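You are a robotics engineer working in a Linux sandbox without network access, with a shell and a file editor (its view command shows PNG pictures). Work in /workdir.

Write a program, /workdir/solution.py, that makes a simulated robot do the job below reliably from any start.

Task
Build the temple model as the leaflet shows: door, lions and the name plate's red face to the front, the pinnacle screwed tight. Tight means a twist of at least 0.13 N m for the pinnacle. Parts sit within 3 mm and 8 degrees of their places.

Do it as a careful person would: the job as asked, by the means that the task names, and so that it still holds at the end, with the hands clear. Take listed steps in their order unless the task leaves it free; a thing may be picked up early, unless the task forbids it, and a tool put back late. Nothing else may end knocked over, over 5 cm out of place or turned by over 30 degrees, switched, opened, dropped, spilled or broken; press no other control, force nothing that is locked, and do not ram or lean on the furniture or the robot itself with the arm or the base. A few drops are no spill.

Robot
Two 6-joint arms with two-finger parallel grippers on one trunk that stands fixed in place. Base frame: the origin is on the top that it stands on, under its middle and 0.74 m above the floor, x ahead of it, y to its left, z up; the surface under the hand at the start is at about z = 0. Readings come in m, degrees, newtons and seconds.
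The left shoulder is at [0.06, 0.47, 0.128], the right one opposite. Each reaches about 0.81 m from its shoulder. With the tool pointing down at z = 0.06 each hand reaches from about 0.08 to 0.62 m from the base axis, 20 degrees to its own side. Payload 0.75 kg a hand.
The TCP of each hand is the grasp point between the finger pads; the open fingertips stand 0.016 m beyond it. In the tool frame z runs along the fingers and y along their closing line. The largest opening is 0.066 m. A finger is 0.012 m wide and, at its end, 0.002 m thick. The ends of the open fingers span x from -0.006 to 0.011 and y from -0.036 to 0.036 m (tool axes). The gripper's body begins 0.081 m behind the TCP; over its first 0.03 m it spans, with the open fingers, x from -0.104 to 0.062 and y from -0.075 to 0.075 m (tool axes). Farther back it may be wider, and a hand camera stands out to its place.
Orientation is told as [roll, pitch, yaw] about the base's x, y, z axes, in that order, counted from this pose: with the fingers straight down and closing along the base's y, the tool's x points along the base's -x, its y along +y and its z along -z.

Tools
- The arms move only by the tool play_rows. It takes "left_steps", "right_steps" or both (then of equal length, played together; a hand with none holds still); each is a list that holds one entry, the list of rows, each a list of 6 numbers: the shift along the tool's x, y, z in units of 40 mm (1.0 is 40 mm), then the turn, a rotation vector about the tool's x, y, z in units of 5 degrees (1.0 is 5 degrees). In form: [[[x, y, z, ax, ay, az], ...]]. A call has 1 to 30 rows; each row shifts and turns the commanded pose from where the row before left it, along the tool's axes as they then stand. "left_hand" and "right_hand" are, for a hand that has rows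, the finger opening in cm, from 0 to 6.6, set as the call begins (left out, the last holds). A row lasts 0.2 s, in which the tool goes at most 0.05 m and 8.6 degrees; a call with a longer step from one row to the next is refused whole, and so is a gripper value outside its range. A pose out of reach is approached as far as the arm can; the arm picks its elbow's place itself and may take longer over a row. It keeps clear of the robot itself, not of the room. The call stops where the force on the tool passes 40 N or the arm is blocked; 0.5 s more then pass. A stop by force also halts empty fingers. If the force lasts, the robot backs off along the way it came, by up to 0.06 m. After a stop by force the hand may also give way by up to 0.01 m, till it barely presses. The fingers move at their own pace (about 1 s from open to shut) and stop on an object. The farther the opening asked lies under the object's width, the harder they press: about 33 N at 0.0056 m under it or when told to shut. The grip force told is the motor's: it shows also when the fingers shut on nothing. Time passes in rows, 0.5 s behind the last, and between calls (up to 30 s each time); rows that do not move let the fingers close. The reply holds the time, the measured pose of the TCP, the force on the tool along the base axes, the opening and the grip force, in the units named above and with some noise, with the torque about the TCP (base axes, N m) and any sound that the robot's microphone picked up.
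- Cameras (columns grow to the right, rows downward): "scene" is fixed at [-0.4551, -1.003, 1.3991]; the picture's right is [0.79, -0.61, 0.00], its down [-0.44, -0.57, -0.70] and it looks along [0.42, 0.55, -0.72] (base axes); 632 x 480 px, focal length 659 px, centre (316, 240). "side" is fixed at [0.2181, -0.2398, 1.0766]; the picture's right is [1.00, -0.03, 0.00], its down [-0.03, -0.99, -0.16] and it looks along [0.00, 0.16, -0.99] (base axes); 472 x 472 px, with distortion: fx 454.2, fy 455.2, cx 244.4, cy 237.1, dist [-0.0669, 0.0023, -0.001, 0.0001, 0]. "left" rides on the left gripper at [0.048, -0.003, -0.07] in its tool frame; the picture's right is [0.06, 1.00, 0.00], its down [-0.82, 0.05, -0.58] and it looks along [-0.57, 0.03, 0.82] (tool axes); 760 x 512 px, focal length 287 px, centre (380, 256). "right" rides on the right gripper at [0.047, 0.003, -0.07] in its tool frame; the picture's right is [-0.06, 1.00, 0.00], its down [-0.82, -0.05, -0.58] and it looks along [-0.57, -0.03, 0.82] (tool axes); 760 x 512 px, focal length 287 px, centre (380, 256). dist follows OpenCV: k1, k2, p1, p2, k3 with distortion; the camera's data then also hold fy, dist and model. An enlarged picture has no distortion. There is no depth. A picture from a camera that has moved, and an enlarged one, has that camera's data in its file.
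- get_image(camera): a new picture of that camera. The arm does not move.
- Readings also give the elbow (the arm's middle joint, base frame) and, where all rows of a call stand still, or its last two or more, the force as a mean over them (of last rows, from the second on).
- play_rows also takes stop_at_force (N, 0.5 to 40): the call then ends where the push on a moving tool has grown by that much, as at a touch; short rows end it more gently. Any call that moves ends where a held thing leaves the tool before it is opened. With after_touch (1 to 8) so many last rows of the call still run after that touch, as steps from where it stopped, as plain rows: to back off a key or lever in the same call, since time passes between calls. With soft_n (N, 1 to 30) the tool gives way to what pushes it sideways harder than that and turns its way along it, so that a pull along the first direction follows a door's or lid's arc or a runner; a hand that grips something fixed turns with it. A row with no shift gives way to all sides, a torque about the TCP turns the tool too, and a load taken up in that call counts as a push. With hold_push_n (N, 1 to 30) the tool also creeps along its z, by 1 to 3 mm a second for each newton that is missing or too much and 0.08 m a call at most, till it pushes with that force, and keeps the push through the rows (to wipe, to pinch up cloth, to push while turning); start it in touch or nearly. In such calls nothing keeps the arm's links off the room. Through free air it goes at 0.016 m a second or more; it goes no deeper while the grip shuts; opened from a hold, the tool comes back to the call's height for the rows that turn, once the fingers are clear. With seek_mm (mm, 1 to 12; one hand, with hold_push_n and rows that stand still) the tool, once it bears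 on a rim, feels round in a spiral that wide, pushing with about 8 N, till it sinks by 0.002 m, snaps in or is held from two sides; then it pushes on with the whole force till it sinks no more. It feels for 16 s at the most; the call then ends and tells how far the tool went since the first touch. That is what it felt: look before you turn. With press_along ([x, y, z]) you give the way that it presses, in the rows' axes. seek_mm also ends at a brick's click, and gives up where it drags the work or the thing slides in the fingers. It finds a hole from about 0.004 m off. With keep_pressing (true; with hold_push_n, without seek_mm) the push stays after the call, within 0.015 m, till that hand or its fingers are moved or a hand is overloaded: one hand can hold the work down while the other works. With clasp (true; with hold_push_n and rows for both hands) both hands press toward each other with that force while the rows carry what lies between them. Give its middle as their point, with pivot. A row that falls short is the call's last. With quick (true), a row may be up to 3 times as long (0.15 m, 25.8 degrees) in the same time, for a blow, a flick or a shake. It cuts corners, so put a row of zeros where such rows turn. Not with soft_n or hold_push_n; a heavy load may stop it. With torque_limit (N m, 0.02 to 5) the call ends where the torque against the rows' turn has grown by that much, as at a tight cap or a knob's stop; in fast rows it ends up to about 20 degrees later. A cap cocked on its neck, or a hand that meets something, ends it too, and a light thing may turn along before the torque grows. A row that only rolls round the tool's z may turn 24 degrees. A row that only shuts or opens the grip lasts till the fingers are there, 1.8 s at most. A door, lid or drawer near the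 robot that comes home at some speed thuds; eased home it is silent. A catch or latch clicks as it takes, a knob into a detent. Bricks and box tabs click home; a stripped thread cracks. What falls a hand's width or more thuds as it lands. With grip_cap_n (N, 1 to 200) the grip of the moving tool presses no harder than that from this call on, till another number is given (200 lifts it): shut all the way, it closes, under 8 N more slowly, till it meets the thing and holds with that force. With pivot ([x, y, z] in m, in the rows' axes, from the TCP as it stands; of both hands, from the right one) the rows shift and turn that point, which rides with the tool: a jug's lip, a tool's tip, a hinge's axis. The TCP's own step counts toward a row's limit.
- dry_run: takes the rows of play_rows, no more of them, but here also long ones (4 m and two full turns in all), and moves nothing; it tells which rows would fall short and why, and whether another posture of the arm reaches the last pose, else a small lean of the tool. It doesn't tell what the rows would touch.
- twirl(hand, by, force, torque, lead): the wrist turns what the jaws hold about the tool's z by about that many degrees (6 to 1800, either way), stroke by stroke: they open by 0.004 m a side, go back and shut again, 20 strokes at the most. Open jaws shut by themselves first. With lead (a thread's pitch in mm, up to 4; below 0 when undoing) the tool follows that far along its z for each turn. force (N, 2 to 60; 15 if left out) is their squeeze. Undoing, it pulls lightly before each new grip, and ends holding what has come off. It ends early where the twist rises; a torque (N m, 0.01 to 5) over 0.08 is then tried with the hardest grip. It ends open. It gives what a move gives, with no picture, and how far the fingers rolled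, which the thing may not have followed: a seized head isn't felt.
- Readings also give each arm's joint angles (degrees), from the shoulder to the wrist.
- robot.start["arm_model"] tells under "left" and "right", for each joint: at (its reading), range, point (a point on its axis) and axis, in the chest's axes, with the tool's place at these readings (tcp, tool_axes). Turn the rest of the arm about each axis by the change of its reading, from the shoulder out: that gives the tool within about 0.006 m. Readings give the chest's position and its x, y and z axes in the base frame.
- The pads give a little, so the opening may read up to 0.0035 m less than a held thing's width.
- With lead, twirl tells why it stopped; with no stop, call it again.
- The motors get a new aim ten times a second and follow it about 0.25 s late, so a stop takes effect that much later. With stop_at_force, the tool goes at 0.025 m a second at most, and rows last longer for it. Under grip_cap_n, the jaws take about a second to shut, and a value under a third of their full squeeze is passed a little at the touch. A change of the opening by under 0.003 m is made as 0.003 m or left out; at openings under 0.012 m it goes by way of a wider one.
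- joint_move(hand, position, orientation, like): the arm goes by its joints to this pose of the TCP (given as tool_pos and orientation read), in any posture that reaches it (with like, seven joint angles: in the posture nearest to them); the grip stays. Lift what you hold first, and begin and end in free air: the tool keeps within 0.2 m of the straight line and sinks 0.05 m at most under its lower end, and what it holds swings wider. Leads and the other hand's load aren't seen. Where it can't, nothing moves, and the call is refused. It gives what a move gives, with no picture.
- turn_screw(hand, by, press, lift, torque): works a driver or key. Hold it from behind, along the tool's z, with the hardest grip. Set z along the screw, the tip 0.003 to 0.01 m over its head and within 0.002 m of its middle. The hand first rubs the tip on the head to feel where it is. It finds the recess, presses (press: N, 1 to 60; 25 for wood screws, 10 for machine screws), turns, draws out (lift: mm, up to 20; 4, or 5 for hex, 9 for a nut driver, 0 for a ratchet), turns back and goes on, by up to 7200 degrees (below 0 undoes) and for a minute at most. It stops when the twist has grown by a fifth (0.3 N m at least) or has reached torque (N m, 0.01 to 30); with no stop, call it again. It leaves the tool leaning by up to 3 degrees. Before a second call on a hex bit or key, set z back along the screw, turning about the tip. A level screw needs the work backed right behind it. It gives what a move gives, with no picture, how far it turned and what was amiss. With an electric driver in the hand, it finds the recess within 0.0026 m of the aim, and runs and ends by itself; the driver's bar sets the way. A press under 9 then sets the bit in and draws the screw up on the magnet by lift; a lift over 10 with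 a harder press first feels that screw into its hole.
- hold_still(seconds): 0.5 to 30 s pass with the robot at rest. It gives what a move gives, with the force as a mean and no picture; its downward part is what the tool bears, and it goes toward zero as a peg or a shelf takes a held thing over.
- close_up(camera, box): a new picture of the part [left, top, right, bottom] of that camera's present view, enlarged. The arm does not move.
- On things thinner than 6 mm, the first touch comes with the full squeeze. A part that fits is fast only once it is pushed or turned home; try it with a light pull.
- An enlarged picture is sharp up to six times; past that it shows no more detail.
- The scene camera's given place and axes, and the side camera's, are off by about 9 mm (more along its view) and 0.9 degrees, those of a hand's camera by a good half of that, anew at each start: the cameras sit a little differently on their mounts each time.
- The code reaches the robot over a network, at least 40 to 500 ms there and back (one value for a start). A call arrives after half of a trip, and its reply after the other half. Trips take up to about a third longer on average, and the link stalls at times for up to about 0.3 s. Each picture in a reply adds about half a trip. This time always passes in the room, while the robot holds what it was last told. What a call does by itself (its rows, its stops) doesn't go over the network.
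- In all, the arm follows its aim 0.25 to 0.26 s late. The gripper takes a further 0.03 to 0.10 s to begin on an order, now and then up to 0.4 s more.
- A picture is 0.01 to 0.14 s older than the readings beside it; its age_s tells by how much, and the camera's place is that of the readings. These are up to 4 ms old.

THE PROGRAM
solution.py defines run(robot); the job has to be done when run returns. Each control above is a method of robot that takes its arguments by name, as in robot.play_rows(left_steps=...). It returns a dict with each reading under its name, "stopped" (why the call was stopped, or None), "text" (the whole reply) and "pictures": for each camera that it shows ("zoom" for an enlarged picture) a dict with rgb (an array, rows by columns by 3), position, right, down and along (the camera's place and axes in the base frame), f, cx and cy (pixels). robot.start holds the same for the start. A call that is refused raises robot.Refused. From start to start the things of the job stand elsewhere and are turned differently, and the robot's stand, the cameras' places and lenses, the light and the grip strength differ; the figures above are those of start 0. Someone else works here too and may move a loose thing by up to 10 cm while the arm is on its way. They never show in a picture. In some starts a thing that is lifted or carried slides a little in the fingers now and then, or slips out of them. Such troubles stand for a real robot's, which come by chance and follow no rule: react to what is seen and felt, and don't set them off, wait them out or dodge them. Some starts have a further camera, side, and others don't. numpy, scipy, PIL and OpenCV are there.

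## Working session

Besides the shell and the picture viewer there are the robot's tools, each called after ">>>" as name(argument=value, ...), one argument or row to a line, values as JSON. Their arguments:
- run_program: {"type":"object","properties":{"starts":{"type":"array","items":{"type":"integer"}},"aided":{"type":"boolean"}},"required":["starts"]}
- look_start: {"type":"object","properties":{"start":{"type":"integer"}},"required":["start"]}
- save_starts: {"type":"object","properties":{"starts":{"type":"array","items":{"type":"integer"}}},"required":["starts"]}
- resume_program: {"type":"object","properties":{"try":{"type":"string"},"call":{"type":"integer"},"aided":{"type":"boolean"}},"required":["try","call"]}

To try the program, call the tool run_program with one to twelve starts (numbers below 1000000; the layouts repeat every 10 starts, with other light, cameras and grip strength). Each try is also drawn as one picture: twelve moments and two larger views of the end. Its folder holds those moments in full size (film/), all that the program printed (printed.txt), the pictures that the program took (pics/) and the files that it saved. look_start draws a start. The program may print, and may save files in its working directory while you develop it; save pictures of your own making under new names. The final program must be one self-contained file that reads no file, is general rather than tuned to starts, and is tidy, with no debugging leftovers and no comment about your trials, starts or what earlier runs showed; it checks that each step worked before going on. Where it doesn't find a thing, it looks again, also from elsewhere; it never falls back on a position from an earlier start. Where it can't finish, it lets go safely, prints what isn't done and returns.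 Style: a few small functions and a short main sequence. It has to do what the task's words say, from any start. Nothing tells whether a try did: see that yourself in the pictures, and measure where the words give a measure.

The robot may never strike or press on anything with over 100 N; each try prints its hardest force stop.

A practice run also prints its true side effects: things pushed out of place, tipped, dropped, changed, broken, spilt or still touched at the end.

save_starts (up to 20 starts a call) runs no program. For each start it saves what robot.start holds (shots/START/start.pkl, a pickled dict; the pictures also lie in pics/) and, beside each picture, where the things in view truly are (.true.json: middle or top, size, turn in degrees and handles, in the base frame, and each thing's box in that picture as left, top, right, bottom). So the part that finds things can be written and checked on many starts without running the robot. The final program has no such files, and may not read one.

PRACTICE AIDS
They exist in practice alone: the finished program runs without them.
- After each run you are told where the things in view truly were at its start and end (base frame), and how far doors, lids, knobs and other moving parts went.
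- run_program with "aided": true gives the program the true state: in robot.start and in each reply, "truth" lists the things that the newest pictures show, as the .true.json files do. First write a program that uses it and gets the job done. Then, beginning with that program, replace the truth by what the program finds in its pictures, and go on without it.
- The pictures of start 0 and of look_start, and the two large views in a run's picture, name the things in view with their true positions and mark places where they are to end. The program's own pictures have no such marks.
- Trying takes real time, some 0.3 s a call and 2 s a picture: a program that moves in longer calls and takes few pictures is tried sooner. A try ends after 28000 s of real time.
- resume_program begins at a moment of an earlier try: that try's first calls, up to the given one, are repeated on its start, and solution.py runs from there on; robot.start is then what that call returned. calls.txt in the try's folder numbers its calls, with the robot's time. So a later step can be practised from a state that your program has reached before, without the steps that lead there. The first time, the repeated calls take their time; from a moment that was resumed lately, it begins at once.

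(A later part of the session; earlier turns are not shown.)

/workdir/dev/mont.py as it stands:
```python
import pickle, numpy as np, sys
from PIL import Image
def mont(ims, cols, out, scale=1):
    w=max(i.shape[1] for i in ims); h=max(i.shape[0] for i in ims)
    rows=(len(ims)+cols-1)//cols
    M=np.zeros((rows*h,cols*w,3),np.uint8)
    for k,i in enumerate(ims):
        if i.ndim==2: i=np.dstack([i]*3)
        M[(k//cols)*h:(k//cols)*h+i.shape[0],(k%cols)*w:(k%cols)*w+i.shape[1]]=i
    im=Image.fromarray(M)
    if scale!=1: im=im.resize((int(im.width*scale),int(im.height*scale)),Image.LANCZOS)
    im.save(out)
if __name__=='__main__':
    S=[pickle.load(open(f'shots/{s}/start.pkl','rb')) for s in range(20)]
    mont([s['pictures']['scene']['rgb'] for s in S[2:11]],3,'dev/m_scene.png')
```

```bash
cd /workdir; awk '/CHECKPOINT .* step 4 /,/CHECKPOINT .* step 5 /' runs/019_start31/log.txt | cut -c1-130 | grep -v " go \|  measure\|grip" ; echo; awk '/CHECKPOINT .* step 9 /,/CHECKPOINT .* step 10 /' runs/019_start35/log.txt | cut -c1-130 | grep -v " go \|  measure\|grip"; grep -B6 -A4 "no free way" runs/019_start37/log.txt | cut -c1-130; grep CHECKPOINT runs/019_start35/log.txt | tail -1
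```

```text
[200 t=361 r=353] CHECKPOINT 200 step 4 stupa
[201 t=362 r=354]  front name plate [0. 0.]
[204 t=370 r=358]  front name plate [0.   0.35]
[204 t=370 r=358] PLAN name plate [390. 134.   5.] ('left', 'lean', 17, array([ 222., -150.,   11.]), True)
[206 t=375 r=361]   fit 64 measure name_plate left m=0.78 [ 0.57  0.87  0.05  0.31  0.35 -0.  ]
[210 t=380 r=364]   fit 65 look_at_load name_plate left m=0.77 [ 0.19  0.12 -0.01  0.38  0.48 -0.05]
[213 t=387 r=369]   fit 66 look_at_load name_plate left m=0.74 [ 0.22  0.51  0.17  0.18 -0.16 -0.17]
[214 t=387 r=370]   fit 67 measure base left m=0.52 [ 0.93 -0.06 -0.8  -0.34 -0.18  0.21]
[214 t=387 r=371]   fit 68 measure base left m=0.57 s=0.39 [ 0.83  2.45  0.64 -0.43 -0.89 -0.35]
[218 t=393 r=375]   settle True 3 [-0.06  0.21 -0.31  0.16 -0.23  0.07]
[219 t=394 r=376]  enter [ 0.39  0.78 -4.36  0.08  0.46  0.  ] F [1.0, -3.0, 1.8]
[220 t=396 r=378]  down [ 0.59 -0.08 -0.98 -0.03 -0.01 -0.04] [-1.3, 5.3, 0.4]
[224 t=400 r=381]   fit 69 measure name_plate left m=0.80 [ 0.76  0.32 -0.86 -0.22 -1.62 -0.07]
[224 t=400 r=381] SEAT name plate False [ 1.14 -0.24  4.14 -0.35 -1.63 -0.21]
[225 t=401 r=382] PLAN name plate [ 224. -151.   15.] ('right', 'lean', 0, array([ 222., -150.,   11.]), True)
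[229 t=414 r=388]   fit 70 measure name_plate right m=0.86 [-0.61  0.07 -0.03  0.02  0.01  0.11]
[231 t=417 r=389]   settle True 1 [ 0.21  0.59  0.89  0.62 -0.38 -0.19]
[234 t=420 r=391]   fit 71 look_at_load name_plate right m=0.87 [ 0.14 -0.11  0.    0.    0.48  0.17]
[237 t=424 r=396]   fit 72 look_at_load name_plate right m=0.86 [ 0.22 -0.11  0.06 -0.19 -0.43  0.04]
[238 t=424 r=396]   fit 73 measure base right m=0.60 [ 0.46 -0.02 -0.42  0.23 -0.33 -0.02]
[238 t=424 r=397]   fit 74 measure base right m=0.60 s=0.55 [ 0.46 -0.02 -0.42  0.23 -0.33 -0.02]
[242 t=431 r=403]   settle True 3 [ 0.05 -0.18 -0.86  0.13 -0.9   0.24]
[243 t=432 r=405]  enter [ 1.45  1.    1.46  0.24  0.7  -0.24] F [-2.8, -6.9, 24.8]
[245 t=434 r=407]   fit 75 look_at_load name_plate right m=0.90 [ 0.03 -0.33  0.05 -0.76  0.26 -0.09]
[249 t=439 r=411]   settle True 3 [-0.02  0.24  0.65 -0.03 -0.17  0.16]
[250 t=441 r=412]  enter [ 0.87  0.29  1.15  0.4   0.08 -0.15] F [-4.3, -7.1, 25.4]
[252 t=442 r=414]   fit 76 look_at_load name_plate right m=0.89 [-0.05 -0.68  0.04 -1.28  0.01 -0.07]
[257 t=449 r=419]   settle True 4 [-0.24  0.16  0.07  0.03 -0.34  0.13]
[258 t=450 r=421]  enter [ 1.11  0.97  1.02  0.33  0.24 -0.01] F [-3.9, -5.7, 25.3]
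[260 t=452 r=423]   fit 77 look_at_load name_plate right m=0.88 [ 0.01  0.08  0.03 -0.01  0.03  0.07]
[263 t=456 r=426]   settle True 2 [ 0.2   0.31  0.73  0.24 -0.15  0.18]
[264 t=458 r=427]  enter [ 0.37  0.52  0.97  0.12  0.04 -0.15] F [-3.6, -7.5, 24.3]
[266 t=459 r=429]   fit 78 look_at_load name_plate right m=0.88 [0.01 0.08 0.03 0.05 0.07 0.03]
[268 t=462 r=432]   settle True 1 [ 0.31  0.65  1.4   0.19 -0.22  0.04]
[269 t=464 r=433]  enter [ 0.82  0.48  0.89  0.18  0.01 -0.03] F [-5.1, -8.7, 24.6]
[271 t=465 r=435]   fit 79 look_at_load name_plate right m=0.87 [-0.02 -0.15  0.02 -0.28  0.05  0.03]
[273 t=468 r=437]   settle True 1 [ 0.28  0.32  0.42  0.17 -0.18  0.12]
[274 t=470 r=439]  enter [ 0.79  1.01  0.34  0.4  -0.13 -0.21] F [-3.7, -8.2, 22.7]
[276 t=471 r=441]   fit 80 look_at_load name_plate right m=0.90 [ 0.07 -0.76 -0.12 -1.64 -0.06 -0.1 ]
[281 t=478 r=446]   settle True 4 [ 0.09  0.5   1.12  0.5  -0.28 -0.09]
[282 t=479 r=448]  enter [ 0.35  0.62 -4.78 -0.44  0.27  0.23] F [-1.5, -1.1, 12.1]
[283 t=481 r=449]  down [ 1.09  1.64  0.87  0.58 -0.31  0.08] [-1.3, -2.3, 21.2]
[287 t=484 r=453]   fit 81 measure name_plate right m=0.84 [ 0.14  0.17  0.    0.09 -0.68  0.15]
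[287 t=484 r=453] SEAT name plate True [ 0.74  0.5  -0.01 -0.01 -0.3   0.21]
[287 t=484 r=453] CHECKPOINT 287 step 5 name plate

[304 t=621 r=492] CHECKPOINT 304 step 9 middle roof
[304 t=621 r=492] PLAN top storey [246. 249.  -0.] ('left', 'lean', 25, array([359., -47., 171.]), True)
[307 t=632 r=498]   fit 104 measure middle_roof left m=0.92 [ 0.17 -0.93  2.14 -0.1   0.09 -0.19]
[309 t=637 r=500]   fit 105 measure top_storey left m=0.79 [0.18 0.06 0.83 0.04 0.39 0.02]
[313 t=643 r=503]   fit 106 look_at_load top_storey left m=0.79 [ 0.64 -0.12  0.03 -0.03  0.09  0.06]
[316 t=650 r=508]   fit 107 look_at_load top_storey left m=0.82 [ 0.08  0.06  0.12  0.04 -0.15 -0.11]
[317 t=650 r=509]   fit 108 measure middle_roof left m=0.93 [ 0.11 -0.72  1.91  0.39 -0.09 -0.19]
[328 t=667 r=519]   settle False 10 [ 0.44  0.02  3.69 -0.91 -0.5   0.13]
[329 t=669 r=520]  enter [-0.34 -0.48 -2.6   0.57  0.37 -0.05] F [1.9, -2.4, -2.3]
[331 t=671 r=525]   fit 109 look_at_load top_storey left m=0.80 [ 0.11  0.05 -0.04  0.08 -0.21 -0.13]
[342 t=687 r=534]   settle False 10 [-0.22  0.08  4.84 -0.58 -0.26  0.02]
[343 t=688 r=535]  enter [ 0.29 -0.62 -2.96  0.05  0.12  0.05] F [6.1, -9.4, 3.4]
[345 t=690 r=538]   fit 110 look_at_load top_storey left m=0.82 [-0.02  0.2  -0.01  0.34  0.03 -0.15]
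[348 t=695 r=541]   settle True 2 [ 0.24  0.01  0.01  0.07 -0.01  0.48]
[349 t=697 r=542]  enter [-0.05 -0.51 -2.49 -0.01 -0.   -0.55] F [1.8, -2.0, -2.1]
[351 t=699 r=544]   fit 111 look_at_load top_storey left m=0.82 [-0.02 -0.01 -0.06  0.    0.01 -0.03]
[362 t=715 r=553]   settle False 10 [ 0.15 -0.24 -2.72  0.07  0.17  0.18]
[363 t=716 r=555]  enter [ 0.26 -0.85 -2.75 -0.11 -0.03 -0.18] F [11.4, -16.3, 6.8]
[365 t=718 r=557]   fit 112 look_at_load top_storey left m=0.82 [ 0.07  0.03  0.04  0.05 -0.08  0.  ]
[367 t=722 r=559]  enter [ 0.33 -0.89 -2.82 -0.27  0.14 -0.03] F [14.7, -20.2, 9.6]
[369 t=724 r=562]   fit 113 look_at_load top_storey left m=0.82 [-0.    0.02  0.01  0.04 -0.   -0.01]
[373 t=731 r=566]   settle True 3 [-0.18 -0.28  0.7  -0.11 -0.17 -0.06]
[374 t=733 r=567]  enter [ 0.43 -0.77 -2.41 -0.23  0.14 -0.03] F [12.3, -16.0, 5.9]
[376 t=735 r=569]   fit 114 look_at_load top_storey left m=0.83 [-0.01  0.01  0.03  0.    0.03 -0.03]
[379 t=740 r=572]   settle True 2 [-0.12  0.2  -0.7   0.48  0.25  0.08]
[380 t=741 r=573]  enter [ 0.44 -0.76 -2.88 -0.71 -0.28 -0.1 ] F [14.6, -20.0, 8.2]
[382 t=743 r=575]   fit 115 look_at_load top_storey left m=0.82 [0.01 0.05 0.01 0.09 0.02 0.  ]
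[384 t=747 r=578]  enter [ 0.54 -0.27 -1.18 -0.33 -0.12  0.27] F [1.3, -0.5, -3.8]
[386 t=749 r=579]   fit 116 look_at_load top_storey left m=0.82 [-0.05 -0.01 -0.05 -0.    0.05 -0.03]
[394 t=761 r=586]   settle True 7 [-0.03 -0.23 -0.79 -0.5  -0.2   0.11]
[395 t=763 r=588]  enter [ 0.01  0.08 -4.95  0.85  0.55 -0.27] F [4.7, -7.3, -1.2]
[396 t=765 r=590]  down [ 0.24  1.06 -0.05 -0.15 -0.04  0.12] [14.4, -19.6, 6.7]
[400 t=769 r=594]   fit 117 measure top_storey left m=0.79 [ 0.09 -0.62 -0.7   0.3   0.07  0.05]
[400 t=769 r=594] SEAT top storey True [-0.2   0.75  0.02  0.12  0.01  0.07]
[400 t=769 r=594] CHECKPOINT 400 step 10 top storey
[288 t=558 r=450]   go right 1 [ 58. 129. 120.]
[289 t=558 r=451]   fit 82 measure middle_storey right m=0.71 [ 0.02  0.11 -0.48 -0.14 -0.26 -0.09]
[289 t=558 r=451]   measure middle_storey [ 0.02  0.11 -0.48 -0.14 -0.26 -0.09]
[292 t=564 r=453]   settle True 2 [-0.5  -0.28 -0.47 -0.16  0.02 -0.17]
[294 t=567 r=454]   grip 0 -> 12.7 33.1
[295 t=567 r=455]   fit 83 look_at_load middle_storey right m=0.58 [ 0.09  0.09 -0.    0.11 -0.25 -0.02]
[296 t=569 r=457] PRINT no free way for the right arm
[297 t=574 r=461]   go right 1 [140.  29.  65.]
[298 t=574 r=462]   fit 84 look_at_load middle_storey right m=0.64 [ 0.1  -0.05 -0.17 -0.12 -0.19  0.  ]
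[301 t=579 r=465]   grip 23.7 -> 23.8 0.1
[302 t=582 r=466] PLAN middle storey [139.  30.   0.] ('right', 'lean', 5, array([369., -53., 123.]), True)
[459 t=896 r=680] CHECKPOINT 459 step 12 lotus ring
```

```bash
cd /workdir/dev; ls -la . src; wc -l src/*.py; cat lib.py harness.py main_dev.py
```

```text
.:
total 25604
drwxr-xr-x 5 agent agent     4096 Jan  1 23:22 .
drwxr-xr-x 7 agent agent     4096 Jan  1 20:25 ..
drwxr-xr-x 2 agent agent     4096 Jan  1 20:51 __pycache__
-rw-r--r-- 1 agent agent      979 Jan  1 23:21 _e.py
-rw-r--r-- 1 agent agent     1704 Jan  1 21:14 a1.py
-rw-r--r-- 1 agent agent      476 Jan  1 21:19 a2.py
-rw-r--r-- 1 agent agent     2754 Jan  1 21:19 a3.py
-rw-r--r-- 1 agent agent      615 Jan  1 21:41 c1.py
-rw-r--r-- 1 agent agent     1367 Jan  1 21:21 cal.pkl
-rw-r--r-- 1 agent agent      728 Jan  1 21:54 cal_20.pkl
-rw-r--r-- 1 agent agent      728 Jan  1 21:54 cal_21.pkl
-rw-r--r-- 1 agent agent      728 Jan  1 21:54 cal_22.pkl
-rw-r--r-- 1 agent agent      728 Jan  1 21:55 cal_23.pkl
-rw-r--r-- 1 agent agent      728 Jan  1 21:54 cal_25.pkl
-rw-r--r-- 1 agent agent      728 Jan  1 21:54 cal_26.pkl
-rw-r--r-- 1 agent agent      728 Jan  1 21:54 cal_27.pkl
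-rw-r--r-- 1 agent agent      728 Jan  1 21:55 cal_28.pkl
-rw-r--r-- 1 agent agent      728 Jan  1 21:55 cal_29.pkl
-rw-r--r-- 1 agent agent 19026523 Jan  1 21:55 col.pkl
-rw-r--r-- 1 agent agent     1038 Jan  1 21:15 e1.py
-rw-r--r-- 1 agent agent     2166 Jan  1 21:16 e2.py
-rw-r--r-- 1 agent agent      161 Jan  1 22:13 ed.py
-rw-r--r-- 1 agent agent   111131 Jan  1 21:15 err.pkl
-rw-r--r-- 1 agent agent   112184 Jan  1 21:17 err2.pkl
-rw-r--r-- 1 agent agent     1140 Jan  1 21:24 f1.py
-rw-r--r-- 1 agent agent     1850 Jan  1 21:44 fake.py
-rw-r--r-- 1 agent agent     5443 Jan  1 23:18 harness.py
-rw-r--r-- 1 agent agent     1421 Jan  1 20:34 kin.py
-rw-r--r-- 1 agent agent      756 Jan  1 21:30 lib.py
-rw-r--r-- 1 agent agent        0 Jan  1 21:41 log.txt
-rw-r--r-- 1 agent agent   759115 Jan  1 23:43 m.png
-rw-r--r-- 1 agent agent  1204389 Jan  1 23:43 m2.png
-rw-r--r-- 1 agent agent      230 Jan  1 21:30 m3.py
-rw-r--r-- 1 agent agent  4761772 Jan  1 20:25 m_scene.png
-rw-r--r-- 1 agent agent      582 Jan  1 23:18 main_dev.py
-rw-r--r-- 1 agent agent     4719 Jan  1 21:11 measure.py
-rw-r--r-- 1 agent agent     4146 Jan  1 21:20 measure2.py
-rw-r--r-- 1 agent agent      694 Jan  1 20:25 mont.py
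-rw-r--r-- 1 agent agent      801 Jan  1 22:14 o1.txt
-rw-r--r-- 1 agent agent      965 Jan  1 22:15 o2.txt
drwxr-xr-x 3 agent agent     4096 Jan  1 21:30 old
-rw-r--r-- 1 agent agent     1118 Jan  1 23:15 p1.py
-rw-r--r-- 1 agent agent      987 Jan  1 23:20 p2.py
-rw-r--r-- 1 agent agent     2862 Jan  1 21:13 params.json
-rw-r--r-- 1 agent agent     1439 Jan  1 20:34 plot.py
-rw-r--r-- 1 agent agent     4830 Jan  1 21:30 pmodels.py
-rw-r--r-- 1 agent agent     1537 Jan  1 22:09 s1.py
-rw-r--r-- 1 agent agent     1833 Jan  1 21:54 s2.py
-rw-r--r-- 1 agent agent     2068 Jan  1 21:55 s3.py
-rw-r--r-- 1 agent agent      487 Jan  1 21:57 s4.py
-rw-r--r-- 1 agent agent     1745 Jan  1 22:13 s5.py
-rw-r--r-- 1 agent agent      944 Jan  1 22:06 s6.py
-rw-r--r-- 1 agent agent      644 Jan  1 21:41 show.py
drwxr-xr-x 2 agent agent     4096 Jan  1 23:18 src
-rw-r--r-- 1 agent agent      475 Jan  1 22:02 sum5.py
-rw-r--r-- 1 agent agent      879 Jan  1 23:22 summ.py
-rw-r--r-- 1 agent agent      887 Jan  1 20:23 survey.py
-rw-r--r-- 1 agent agent     2051 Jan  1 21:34 t1.py

src:
total 112
drwxr-xr-x 2 agent agent  4096 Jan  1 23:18 .
drwxr-xr-x 5 agent agent  4096 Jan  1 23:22 ..
-rw-r--r-- 1 agent agent  6886 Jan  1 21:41 a_geometry.py
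-rw-r--r-- 1 agent agent  8162 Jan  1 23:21 b_models.py
-rw-r--r-- 1 agent agent  7546 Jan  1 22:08 c_vision.py
-rw-r--r-- 1 agent agent  4317 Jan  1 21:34 d_kin.py
-rw-r--r-- 1 agent agent  8853 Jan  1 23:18 e_arm.py
-rw-r--r-- 1 agent agent  5920 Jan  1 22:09 f_scene.py
-rw-r--r-- 1 agent agent  7132 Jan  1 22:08 g_plan.py
-rw-r--r-- 1 agent agent  7161 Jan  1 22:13 h_search.py
-rw-r--r-- 1 agent agent  3479 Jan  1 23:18 i_work.py
-rw-r--r-- 1 agent agent 10826 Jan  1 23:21 j_survey.py
-rw-r--r-- 1 agent agent  9400 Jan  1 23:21 k_build.py
-rw-r--r-- 1 agent agent  4275 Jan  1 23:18 l_screw.py
  182 src/a_geometry.py
  146 src/b_models.py
  166 src/c_vision.py
   79 src/d_kin.py
  181 src/e_arm.py
  117 src/f_scene.py
  141 src/g_plan.py
  130 src/h_search.py
   84 src/i_work.py
  222 src/j_survey.py
  218 src/k_build.py
  100 src/l_screw.py
 1766 total
# dev helpers: loads all the source parts into this namespace
import glob as _g, os, pickle, sys, time, json
for _f in sorted(_g.glob('/workdir/dev/src/*.py')):
    exec(compile(open(_f).read(), _f, 'exec'))
from mont import mont
np.set_printoptions(precision=2,suppress=True,linewidth=170)
def draw(view,bodies,screens=(),spacing=3,col=(0,255,0),scale=1):
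    im=np.ascontiguousarray(view.rgb.astype(np.uint8))
    if scale!=1: im=cv2.resize(im,None,fx=scale,fy=scale,interpolation=cv2.INTER_CUBIC if scale>1 else cv2.INTER_AREA)
    for b in bodies:
        _,px,_=outline(view,b,[o for o in list(bodies)+list(screens) if o is not b],spacing/scale)
        for u,v in (px+0.5)*scale-0.5: im[int(round(v)):int(round(v))+2,int(round(u))]=col
    return im
# dev harness: logging, overlays, checkpoints.  exec'd after lib
import builtins
LOGF=open('log.txt','w'); N=[0]; T0=time.time(); NOW=[0]; PIC=[0]; U6=np.array([1,1,1,DEG,DEG,DEG])
def log(*a):
    print(f'[{N[0]} t={NOW[0]:.0f} r={time.time()-T0:.0f}]',*a,file=LOGF,flush=True)
class Counted:
    def __init__(s,r): s._r=r; s.start=r.start; s.Refused=r.Refused; s.truth={}
    def __getattr__(s,n):
        if n.startswith('_'): raise AttributeError(n)
        def call(**k):
            N[0]+=1
            try: r=getattr(s._r,n)(**k)
            except s.Refused as e: log('REFUSED',n,e); raise
            NOW[0]=r.get('t',NOW[0])
            if r.get('stopped'): log('STOPPED',n,r['stopped'])
            if 'truth' in r: s.truth=r['truth']
            t=r.get('text','')
            for line in t.split('\n'):
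                if any(w in line.lower() for w in('sound','heard','thud','click','crack')): log('TEXT',line)
            if n=='twirl' or k.get('seek_mm'): log('TEXT',t)
            return r
        return call
def wrap(owner,name,after):
    f=getattr(owner,name) if isinstance(owner,type) else owner[name]
    def g(*a,**k):
        n=N[0]; r=f(*a,**k); after(r,N[0]-n,*a,**k); return r
    setattr(owner,name,g) if isinstance(owner,type) else owner.__setitem__(name,g)
SAVE=[True]; KINDS=[BASE,STAIR,LION,STUPA,PLATE,*TOWER,BLOCK,LEAFLET,UNSEEN]
def kname(body): return next((k.name for k in KINDS if k.shape is body.shape),'tips').replace(' ','_')
LAST={}
_refit=refit
def refit(view,body,screens,cov,*a):
    T=body.T; m=_refit(view,body,screens,cov,*a)
    if SAVE[0]:
        PIC[0]+=1; name=kname(body); who=sys._getframe(1).f_code.co_name
        log(f'  fit {PIC[0]} {who} {name} {view.arm.hand} m={m:.2f}'+(f" s={LAST.pop('s'):.2f}" if 's' in LAST else ''),gap(body.T,T)/U6)
        cv2.imwrite(f'fit_{PIC[0]:03d}_{name}.jpg',draw(view,[body],screens,5)[...,::-1],[1,88])
    return m
wrap(globals(),'search',lambda r,n,*a,**k:LAST.update(s=r[0]))
wrap(globals(),'measure',lambda r,n,s,v,b,*a:log('  measure',kname(b),None if r is None else gap(r.T,b.T)/U6))
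wrap(globals(),'find',lambda r,n,s,v,k,*a:log(' find',k.name,round(r[0],2),None if r[1] is None else (r[1][:3,3].round(),round(yaw_of(r[1])/DEG),round(np.arccos(min(1,r[1][2,2]))/DEG))))
wrap(globals(),'front_evidence',lambda r,n,s,b:log(' front',b.kind.name,r))
wrap(globals(),'calibrate',lambda r,n,s,a:log('CAL',a.hand,a.errors[:6]/DEG,a.errors[12:18]/U6,s.base.T[:3,3],yaw_of(s.base.T)/DEG))
wrap(globals(),'plan_move',lambda r,n,s,b,*a:log('PLAN',b.kind.name,b.T[:3,3].round(),r and (r[0].hand,'lean',round(np.arccos(-grasps_of(b.kind)[0][r[1]][2,2])/DEG),r[2][:3,3].round(),r[3])))
wrap(globals(),'insert',lambda r,n,a,g:log(' down',gap(held_pose(a),g)/U6,a.reply[a.hand+'_wrist_force']))
wrap(globals(),'check_seat',lambda r,n,s,a,b,g:log('SEAT',b.kind.name,r,gap(b.T,g)/U6))
wrap(Arm,'settle',lambda r,n,a,T,p,tol:(n or not r) and log('  settle',r,n,gap(T@pose(p),a.tool()@pose(p))/U6))
wrap(Arm,'grip',lambda r,n,a,w,*x,**k:log('  grip',round(w,1),'->',a.width,a.reply[a.hand+'_grasp_force']))
wrap(globals(),'enter',lambda r,n,a,*x,**k:log(' enter',r/U6,'F',a.reply[a.hand+'_wrist_force']))
wrap(globals(),'go',lambda r,n,s,a,q,*x,**k:log('  go',a.hand,n,a.tool()[:3,3].round()))
wrap(globals(),'wind',lambda r,n,s,t:log(' wind',r,s.lean,np.array(t[-n:]),gap(s.arm.tool()@pose(PINCH),pose(s.point))[:3],tru('pinnacle','small roof',robot=s.arm.robot)))
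def tru(*names,robot): return [(t['name'][:5],t['centre'],t['yaw'],t['tilt']) for t in robot.truth if t['name'] in names]
def print(*a,**k):
    if k: return builtins.print(*a,**k)
    log('PRINT',*a); builtins.print(*a)
class Pk(pickle.Pickler):
    def persistent_id(s,o):
        if isinstance(o,Counted): return ('robot',0)
        if isinstance(o,View) and not hasattr(o,'saving'):
            if not hasattr(o,'file'):
                o.file=os.path.abspath(f'view_{id(o)}.png'); cv2.imwrite(o.file,o.rgb)
            return ('view',(o.file,o.f,o.centre,o.size,o.q,o.arm.hand,o.riders))
        for i,k in enumerate(KINDS):
            if o is k: return ('kind',i)
            if o is k.shape: return ('shape',i)
    def reducer_override(s,o):
        if isinstance(o,type) and globals().get(o.__name__) is o and o.__module__ in(__name__,'builtins','lib'): return (eval,('__import__("builtins").DEVNS["%s"]'%o.__name__,))
        return NotImplemented
import builtins; builtins.DEVNS=globals()
def checkpoint(obj,tag=''):
    with open(f'ck_{N[0]}.pkl','wb') as f: Pk(f).dump(obj)
    log('CHECKPOINT',N[0],tag)
def restore(path,robot):
    class Up(pickle.Unpickler):
        def persistent_load(s,p):
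            if p[0]=='view':
                if p[1][0] not in vs:
                    v=vs[p[1][0]]=View.__new__(View); v.file,v.f,v.centre,v.size,v.q,v.arm,v.riders=p[1]; v.rgb=cv2.imread(v.file)
                return vs[p[1][0]]
            return robot if p[0]=='robot' else KINDS[p[1]] if p[0]=='kind' else KINDS[p[1]].shape
    vs={}; N[0]=int(path.split('_')[-1][:-4]); S=Up(open(path,'rb')).load()
    for v in vs.values(): v.arm=S.arms[v.arm=='right']; v.refresh()
    return S
NAMES={'temple base':BASE,'stair':STAIR,'guardian lion':LION,'little stupa':STUPA,'name plate':PLATE,'slotted block':BLOCK,'leaflet':LEAFLET,**{k.name:k for k in TOWER}}
def truthT(t):
    k=NAMES[t['name']]
    return flat(t['centre'][0]*1000,t['centre'][1]*1000,5*(k is PLATE),(t['yaw']+90)*DEG)
import sys
sys.path.insert(0,'/workdir/dev')
exec(open('/workdir/dev/lib.py').read()); exec(open('/workdir/dev/harness.py').read())
def run(robot):
    robot=Counted(robot)
    try:
        scene=Scene([Arm(robot,h) for h in('left','right')])
        survey(scene); checkpoint(scene,'survey')
        for k,(kind,seat) in enumerate(STEPS):
            put_in(scene,kind,seat); checkpoint(scene,f'step {k} {kind.name}')
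        screw_tight(scene); log('DONE')
        for arm in scene.arms: park(scene,arm)
    except Exception:
        import traceback; log(traceback.format_exc())
```

```bash
cd /workdir/dev; cat src/a_geometry.py src/b_models.py
```

```text
import functools
import itertools

import cv2
import numpy as np
from scipy.linalg import block_diag
from scipy.spatial import ConvexHull
from scipy.spatial.transform import Rotation

# ---------------------------------------------------------------- poses (mm, radians)

DEG = np.pi / 180
UP = np.array([0.0, 0, 1])
RANDOM = np.random.default_rng(0)
inv, norm = np.linalg.inv, np.linalg.norm


def rot(vector):
    return cv2.Rodrigues(np.asarray(vector, float))[0]


def rotvec(R):
    return Rotation.from_matrix(R).as_rotvec()


def pose(p=(0, 0, 0), R=np.eye(3)):
    T = np.eye(4)
    T[:3, :3], T[:3, 3] = R, p
    return T


def flat(x, y, z=0.0, yaw=0.0):
    return pose((x, y, z), rot(UP * yaw))


def apply(T, points):
    return np.asarray(points, float) @ T[:3, :3].T + T[:3, 3]


def nudged(T, twist):
    """T shifted and turned about its own origin, along the room's axes."""
    return pose(T[:3, 3] + twist[:3], rot(twist[3:]) @ T[:3, :3])


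def gap(A, B):
    """The twist that takes B to A."""
    return np.r_[A[:3, 3] - B[:3, 3], rotvec(A[:3, :3] @ B[:3, :3].T)]


def lifted(T, height):
    return pose(UP * height) @ T


def yaw_of(T):
    return np.arctan2(T[1, 0] - T[0, 1], T[0, 0] + T[1, 1])


def unit(v):
    return v / (norm(v, axis=-1, keepdims=True) + 1e-12)


def spread(n):
    """n numbers in [0, 1), of which those under any bound are evenly spaced."""
    return (np.arange(n) * 0.6180339887) % 1


# ---------------------------------------------------------------- shapes made of convex solids

class Solid:
    """The convex hull of some points, with a colour and a radius on its edges."""

    def __init__(self, points, colour=None, radius=0.0):
        self.hull = ConvexHull(np.asarray(points, float))
        self.colour, self.radius = colour, radius
        self.points = self.hull.points[self.hull.vertices]
        self.planes = np.unique(self.hull.equations.round(5), axis=0)
        self.middle = self.points.mean(0)
        self.reach = norm(self.points - self.middle, axis=1).max()

    def depth(self, points):
        """How far points lie inside (below 0: outside)."""
        return -(points @ self.planes[:, :3].T + self.planes[:, 3]).max(1)

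    def hides(self, eye, points):
        ray = points - eye
        length = norm(ray, axis=1)
        near = norm(np.cross(ray, self.middle - eye), axis=1) < self.reach * length
        start = self.planes[:, :3] @ eye + self.planes[:, 3] + 0.02
        slope = ray[near] @ self.planes[:, :3].T + 1e-12
        cut = -start / slope
        enter = np.where(slope < 0, cut, 0).max(1, initial=0)
        leave = np.where(slope > 0, cut, 1).min(1, initial=1)
        near[near] = enter < leave
        return near

    def edge_samples(self):
        """Rows of: point, direction, the two face normals, length, radius."""
        hull, rows = self.hull, []
        for face, corner in itertools.product(range(len(hull.simplices)), range(3)):
            other = hull.neighbors[face, corner]
            n1, n2 = hull.equations[face, :3], hull.equations[other, :3]
            a, b = hull.points[np.delete(hull.simplices[face], corner)]
            length = norm(b - a)
            if other > face and n1 @ n2 < 0.9999 and length > 0.3:
                n = int(length / 0.6) + 1
                along = a + np.outer((np.arange(n) + 0.5) / n, b - a)
                rest = np.r_[(b - a) / length, n1, n2, length / n, self.radius]
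                rows.append(np.c_[along, np.tile(rest, (n, 1))])
        return np.vstack(rows)

    def face_samples(self, pitch):
        """Rows of: point, normal, area, colour."""
        corners = self.hull.points[self.hull.simplices]
        area = norm(np.cross(corners[:, 1] - corners[:, 0], corners[:, 2] - corners[:, 0]), axis=1) / 2
        n = int(area.sum() / pitch ** 2) + 1
        face = np.searchsorted(np.cumsum(area), (np.arange(n) + 0.5) / n * area.sum())
        u, v = np.sqrt((np.arange(n) * 0.7548776662) % 1), (np.arange(n) * 0.5698402910) % 1
        points = np.einsum('nk,nkd->nd', np.c_[1 - u, u * v, u * (1 - v)], corners[face])
        colour = -1 if self.colour is None else self.colour
        return np.c_[points, self.hull.equations[face, :3], np.full(n, area.sum() / n), np.full(n, colour)]


def box(x, y, z, colour=None, radius=0.0):
    """x, y, z are (from, to); a single number is a width about the axis."""
    x, y = [(-s / 2, s / 2) if np.isscalar(s) else s for s in (x, y)]
    return Solid(list(itertools.product(x, y, z)), colour, radius)


def lathe(profile, colour=None, sides=32, at=(0, 0), phase=0.0):
    """A convex profile of (radius, height) turned about an upright axis."""
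    turn = (np.arange(sides) + phase) * 2 * np.pi / sides
    return Solid([(at[0] + r * np.cos(a), at[1] + r * np.sin(a), z) for r, z in profile for a in turn], colour)


def ball(middle, radii, colour):
    ring = [(np.cos(a), np.sin(a)) for a in np.linspace(-82, 82, 10) * DEG]
    return Solid(lathe(ring, sides=18).points * radii + middle, colour)


def turned(solid, yaw):
    return Solid(apply(flat(0, 0, 0, yaw), solid.points), solid.colour, solid.radius)


class Shape:
    """Solids, with points sampled on their edges and faces."""

    def __init__(self, solids):
        self.solids = solids
        self.points = np.vstack([s.points for s in solids])
        low, high = self.points.min(0), self.points.max(0)
        self.middle, self.size = (low + high) / 2, high - low
        self.reach = norm(self.points - self.middle, axis=1).max()

    def edges(self):
        rows = np.vstack([s.edge_samples() for s in self.solids])
        at, n1, n2 = rows[:, :3], 0.02 * rows[:, 6:9], 0.02 * rows[:, 9:12]
        abuts = np.maximum(self.depth(at + n1 - n2), self.depth(at + n2 - n1)) > 0.015
        seam = abuts & (self.depth(at + n1 + n2) < 0)
        return rows[(self.depth(at) < 0.02) & ~seam]

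    def faces(self):
        rows = np.vstack([s.face_samples(self.reach / 30) for s in self.solids])
        return rows[(self.depth(rows[:, :3] + 0.02 * rows[:, 3:6]) < 0) & (rows[:, 7] >= 0)]

    def cloud(self):
        """Points all over the surface, for telling how near the hand comes."""
        pitch = max(3.0, self.reach / 20)
        edges = self.edges[(self.edges[:, 6:9] * self.edges[:, 9:12]).sum(1) < 0.8]
        faces = np.vstack([s.face_samples(pitch) for s in self.solids])[:, :3]
        return np.vstack([edges[spread(len(edges)) < edges[:, 12] / pitch * 1.5, :3], faces[self.depth(faces) < 0.01]])

    def depth(self, points):
        return np.max([s.depth(points) for s in self.solids], axis=0)

    def hides(self, eye, points):
        hidden = np.zeros(len(points), bool)
        for solid in self.solids:
            hidden[~hidden] = solid.hides(eye, points[~hidden])
        return hidden


# ---------------------------------------------------------------- the kit (x points to the temple's back)

GOLD, RED, PALE, DARK, WOOD, COPPER = range(6)
SKIN = 0.06
PLATE_TOP, TERRACE_TOP, TOWER_X, POCKET_DEPTH, THREAD = 17.2, 53.0, 36.7, 6.0, 4.4


class Kind:
    """A sort of part.

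    It looks the same in so many turns (0: round). Each grip is a place for the pads, the angles of their closing line,
    and the part's width there. A part goes in by so much from the first touch; the next one comes to rest on its top."""

    def __init__(self, name, solids, turns=1, grips=(), goes_in=0.0, top=None):
        self.name, self.shape, self.turns = name, Shape(solids), turns
        self.grips, self.goes_in, self.top = grips, goes_in, top

    def period(self, T):
        """After how many degrees about the upright the part looks the same again, posed like this."""
        return 360 // (self.turns or 360) if abs(T[2, 2]) > 0.99 else 360

    def hull(self):
        return Solid(self.shape.points)

    def rests(self):
        """The ways in which it can rest on the table, upright first."""
        faces, hull, rests = self.shape.faces, self.hull, [np.eye(4)]
        middle = np.average(faces[:, :3], 0, faces[:, 6])
        heights = -hull.planes[:, :3] @ middle - hull.planes[:, 3]
        for normal, height in sorted(zip(hull.planes[:, :3], heights), key=lambda face: face[1]):
            alike = [flat(0, 0, 0, 2 * np.pi * k / (self.turns or 36))[:3, :3] @ normal for k in range(self.turns or 36)]
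            fresh = all((alike @ -T[2, :3]).max() < np.cos(12 * DEG) for T in rests)
            if fresh and height < 1.4 * middle[2] and hull.depth((middle + normal * height)[None])[0] > -0.03:
                normal = normal if self.turns else np.array([norm(normal[:2]), 0, normal[2]])
                R = Rotation.align_vectors([-UP], [normal])[0].as_matrix()
                rests.append(pose(UP * height - R @ middle, R))
        return rests


def mark(x, y, z, colour=None):
    """The mouth of a hole, or a painted patch, on a level face."""
    return box(x, y, (z - 1, z + SKIN), colour)


def make_base():
    solids = [box(233, 216, (0, PLATE_TOP), DARK), box((25.7, 47.7), 22, (TERRACE_TOP, 64.2), WOOD, 0.8)]
    for half, low, high in ((67.45, PLATE_TOP, 29.1), (54.8, 29.1, 41)):
        solids += [box((TOWER_X - half, -5.7), y, (low, high), RED) for y in ((-half, -13.75), (13.75, half))]
        solids.append(box((-5.7, TOWER_X + half), 2 * half, (low, high), RED))
    solids.append(box((-5.7, 79.1), 84.7, (41, TERRACE_TOP), RED))
    solids += [mark((-76.2, -52.8), (y - 11.7, y + 11.7), PLATE_TOP) for y in (-83, -39, 39, 83)]
    solids += [mark((-102.65, -98.35), 81.6, PLATE_TOP), mark((-54.7, -30.75), 27.5, PLATE_TOP)]
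    return Kind('base', solids)


def make_stair():
    side = [(-23.5, 0), (23.5, 0), (23.5, 49.3), (14.3, 49.3), (-23.5, 17.2)]
    solids = [Solid([(x, s * y, z) for x, z in side for y in (9.7, 13)], PALE, 0.5) for s in (-1, 1)]
    tops = np.r_[0, 11.3 + 6.2 * np.arange(6)]
    solids += [box((-23.5 + 7.85 * k, 23.5), 19.4, tops[k:k + 2], PALE) for k in range(6)]
    return Kind('stair', solids, 1, [((10, 0, 39), (0, 180), 26), ((0, 0, 10), (90, 270), 47)], 41 - PLATE_TOP + POCKET_DEPTH)


def make_lion():
    solids = [box(22, 22, (0, 16.7), GOLD, 0.7), ball((3.9, 0, 22.7), (6.8, 7.8, 5.4), GOLD),
              ball((-1.3, 0, 31), (6.3, 6.8, 10), GOLD), ball((-0.7, 0, 41.8), (6.3, 8.7, 8.6), COPPER),
              ball((-6.1, 0, 42.9), (3.8, 5.5, 4.7), GOLD), ball((9, 0, 32.4), (1.8, 2, 7.5), COPPER)]
    solids += [lathe([(2.1, 16.7), (2.1, 30.5)], GOLD, 8, (-6.1, y)) for y in (-4.6, 4.6)]
    return Kind('lion', solids, 1, [((0, 0, 13.5), SQUARE, 22)], POCKET_DEPTH)


def make_stupa():
    solids = [box(22, 22, (0, 16), PALE, 0.7), lathe([(8.4, 16), (10.5, 22.4), (9.5, 25.6), (7.9, 28.9)], PALE, 24),
              lathe([(3, 28.9), (5.1, 34.8), (2.8, 37.7)], GOLD, 16), lathe([(3.8, 38.8), (2.4, 43), (0.5, 49.5)], GOLD, 16)]
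    return Kind('stupa', solids, 4, [((0, 0, 13.5), SQUARE, 22)], POCKET_DEPTH)


def make_plate():
    solids = [box(2.8, 80, (0, 30), GOLD, 0.3), box((-1.4 - SKIN, 0), 75.2, (12, 27.8), RED)]
    return Kind('name plate', solids, 1, [((0, 0, 21), (90, 270), 2.8)], POCKET_DEPTH)


def make_storey(name, width, height, tenon, tenon_top, extra=(), turns=4):
    solids = [box(width, width, (0, height), RED, 0.5), box(tenon, tenon, (height, tenon_top), WOOD, 0.8), *extra]
    grips = [((0, 0, height + 8), SQUARE, tenon)]
    return Kind(name, solids, turns, grips, 11.3, height)


def make_roof(name, width, collar, hole, height, goes_in):
    slope = [(sx * a / 2, sy * a / 2, z) for a, z in ((width, 3.2), (collar, height - 9.6)) for sx in (-1, 1) for sy in (-1, 1)]
    solids = [box(width, width, (0, 3.2), RED), Solid(slope, GOLD), box(collar, collar, (height - 9.6, height), DARK),
              mark(hole, hole, height, DARK)]
    return Kind(name, solids, 4, [((0, 0, height - 2.5), SQUARE, collar)], goes_in, height)


SQUARE, ROUND = (0, 90, 180, 270), range(0, 360, 30)
BASE, STAIR, LION, STUPA, PLATE = make_base(), make_stair(), make_lion(), make_stupa(), make_plate()
GROUND = make_storey('ground storey', 54.2, 41.7, 17.9, 81.9, [box((-27.1 - SKIN, 0), 17, (0.5, 22), GOLD)], 1)
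MIDDLE = make_storey('middle storey', 42.2, 21.8, 13.8, 59)
TOP = make_storey('top storey', 32.1, 21.8, 10.8, 45.2, [lathe([(2.95, 45.2), (2.95, 62.7), (1.8, 63.9)], PALE, 24)])
LARGE_ROOF = make_roof('large roof', 125.1, 46.1, 18.3, 28.8, 40.2)
MIDDLE_ROOF = make_roof('middle roof', 99.1, 35.7, 14.3, 25.6, 37.2)
SMALL_ROOF = make_roof('small roof', 76.1, 24, 11.5, 24.9, 23.4)
RING = Kind('lotus ring', [lathe([(12.55, 0), (12.55, 6.8), (3.8, 8)], COPPER), lathe([(3.65, 7), (3.65, 8 + SKIN)], None, 24)],
            0, [((0, 0, 6.5), ROUND, 25)], 17.2, 8 + THREAD)
PINNACLE = Kind('pinnacle', [lathe([(11.5, 0), (11.5, 12.3), (3.7, 18)], GOLD), lathe([(3.7, 18), (8.4, 22.2), (3.9, 27.2)], GOLD),
                             lathe([(3.9, 27.2), (5.4, 31), (0.9, 40)], GOLD)], 0, [((0, 0, 7), ROUND, 23)], 9.5 - THREAD, 40)
BLOCK = Kind('slotted block', [box(x, 60, (0, 14), WOOD, 0.8) for x in ((-18, -2), (2, 18))], 2)
LEAFLET = Kind('leaflet', [Solid([(x, y, z) for x, z in ((-96.5, 0), (96.5, 0), (52, 265)) for y in (-210, 210)], PALE)])
TOWER = [GROUND, LARGE_ROOF, MIDDLE, MIDDLE_ROOF, TOP, SMALL_ROOF, RING, PINNACLE]
SUNK = PLATE_TOP - POCKET_DEPTH
FRONT_ROW = [(STAIR, flat(-30.2, 0, SUNK)), (LION, flat(-64.5, 39, SUNK)), (LION, flat(-64.5, -39, SUNK)),
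             (STUPA, flat(-64.5, 83, SUNK)), (STUPA, flat(-64.5, -83, SUNK)), (PLATE, flat(-100.5, 0, SUNK))]
STEPS = FRONT_ROW + [(kind, flat(TOWER_X, 0, TERRACE_TOP + sum(below.top for below in TOWER[:k]))) for k, kind in enumerate(TOWER)]

# Where the front differs from the other sides: points on it, their colour, and the number of sides.
FRONTS = {GROUND: ([(-27.5, y, z) for y in (-4, 4) for z in (4, 7, 10, 29, 32)], GOLD, 4),
          PLATE: ([(-1.8, y, z) for y in (-28, -10, 10, 28) for z in (14.5, 25)], RED, 2)}


# ---------------------------------------------------------------- the gripper (in the tool's frame)

PADS = np.array([3.0, 0, 11])
GRIPPER_BODY = [box((-25, 25), 150, (-112, -68)), box((-60, 45), 90, (-235, -95)), box((-104, -55), 46, (-140, -93)),
                box((25, 70), 36, (-105, -62))]


def finger_solids(width, sections):
    """Both fingers, from sections of (z, x from, x to, inner y, outer y)."""
    return [Solid([(x, side * (width / 2 + y), z) for z, x0, x1, y0, y1 in pair for x in (x0, x1) for y in (y0, y1)])
            for side in (-1, 1) for pair in zip(sections, sections[1:])]


@functools.lru_cache(None)
def fingers(width):
    return Shape(finger_solids(width, [(16, -3, 9.5, 0, 2), (-14, -13.5, 14, 1, 20), (-41, -28, 28, 2, 28), (-68, -28, 25, 2, 28)]))


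def fingertips(width):
    shape = Shape(finger_solids(width, [(16, -1.4, 8.6, 0, 1.6), (-14, -12.6, 13.1, 3.25, 19.5)]))
    shape.edges = shape.edges[shape.edges[:, 2] > -6]
    return shape
```

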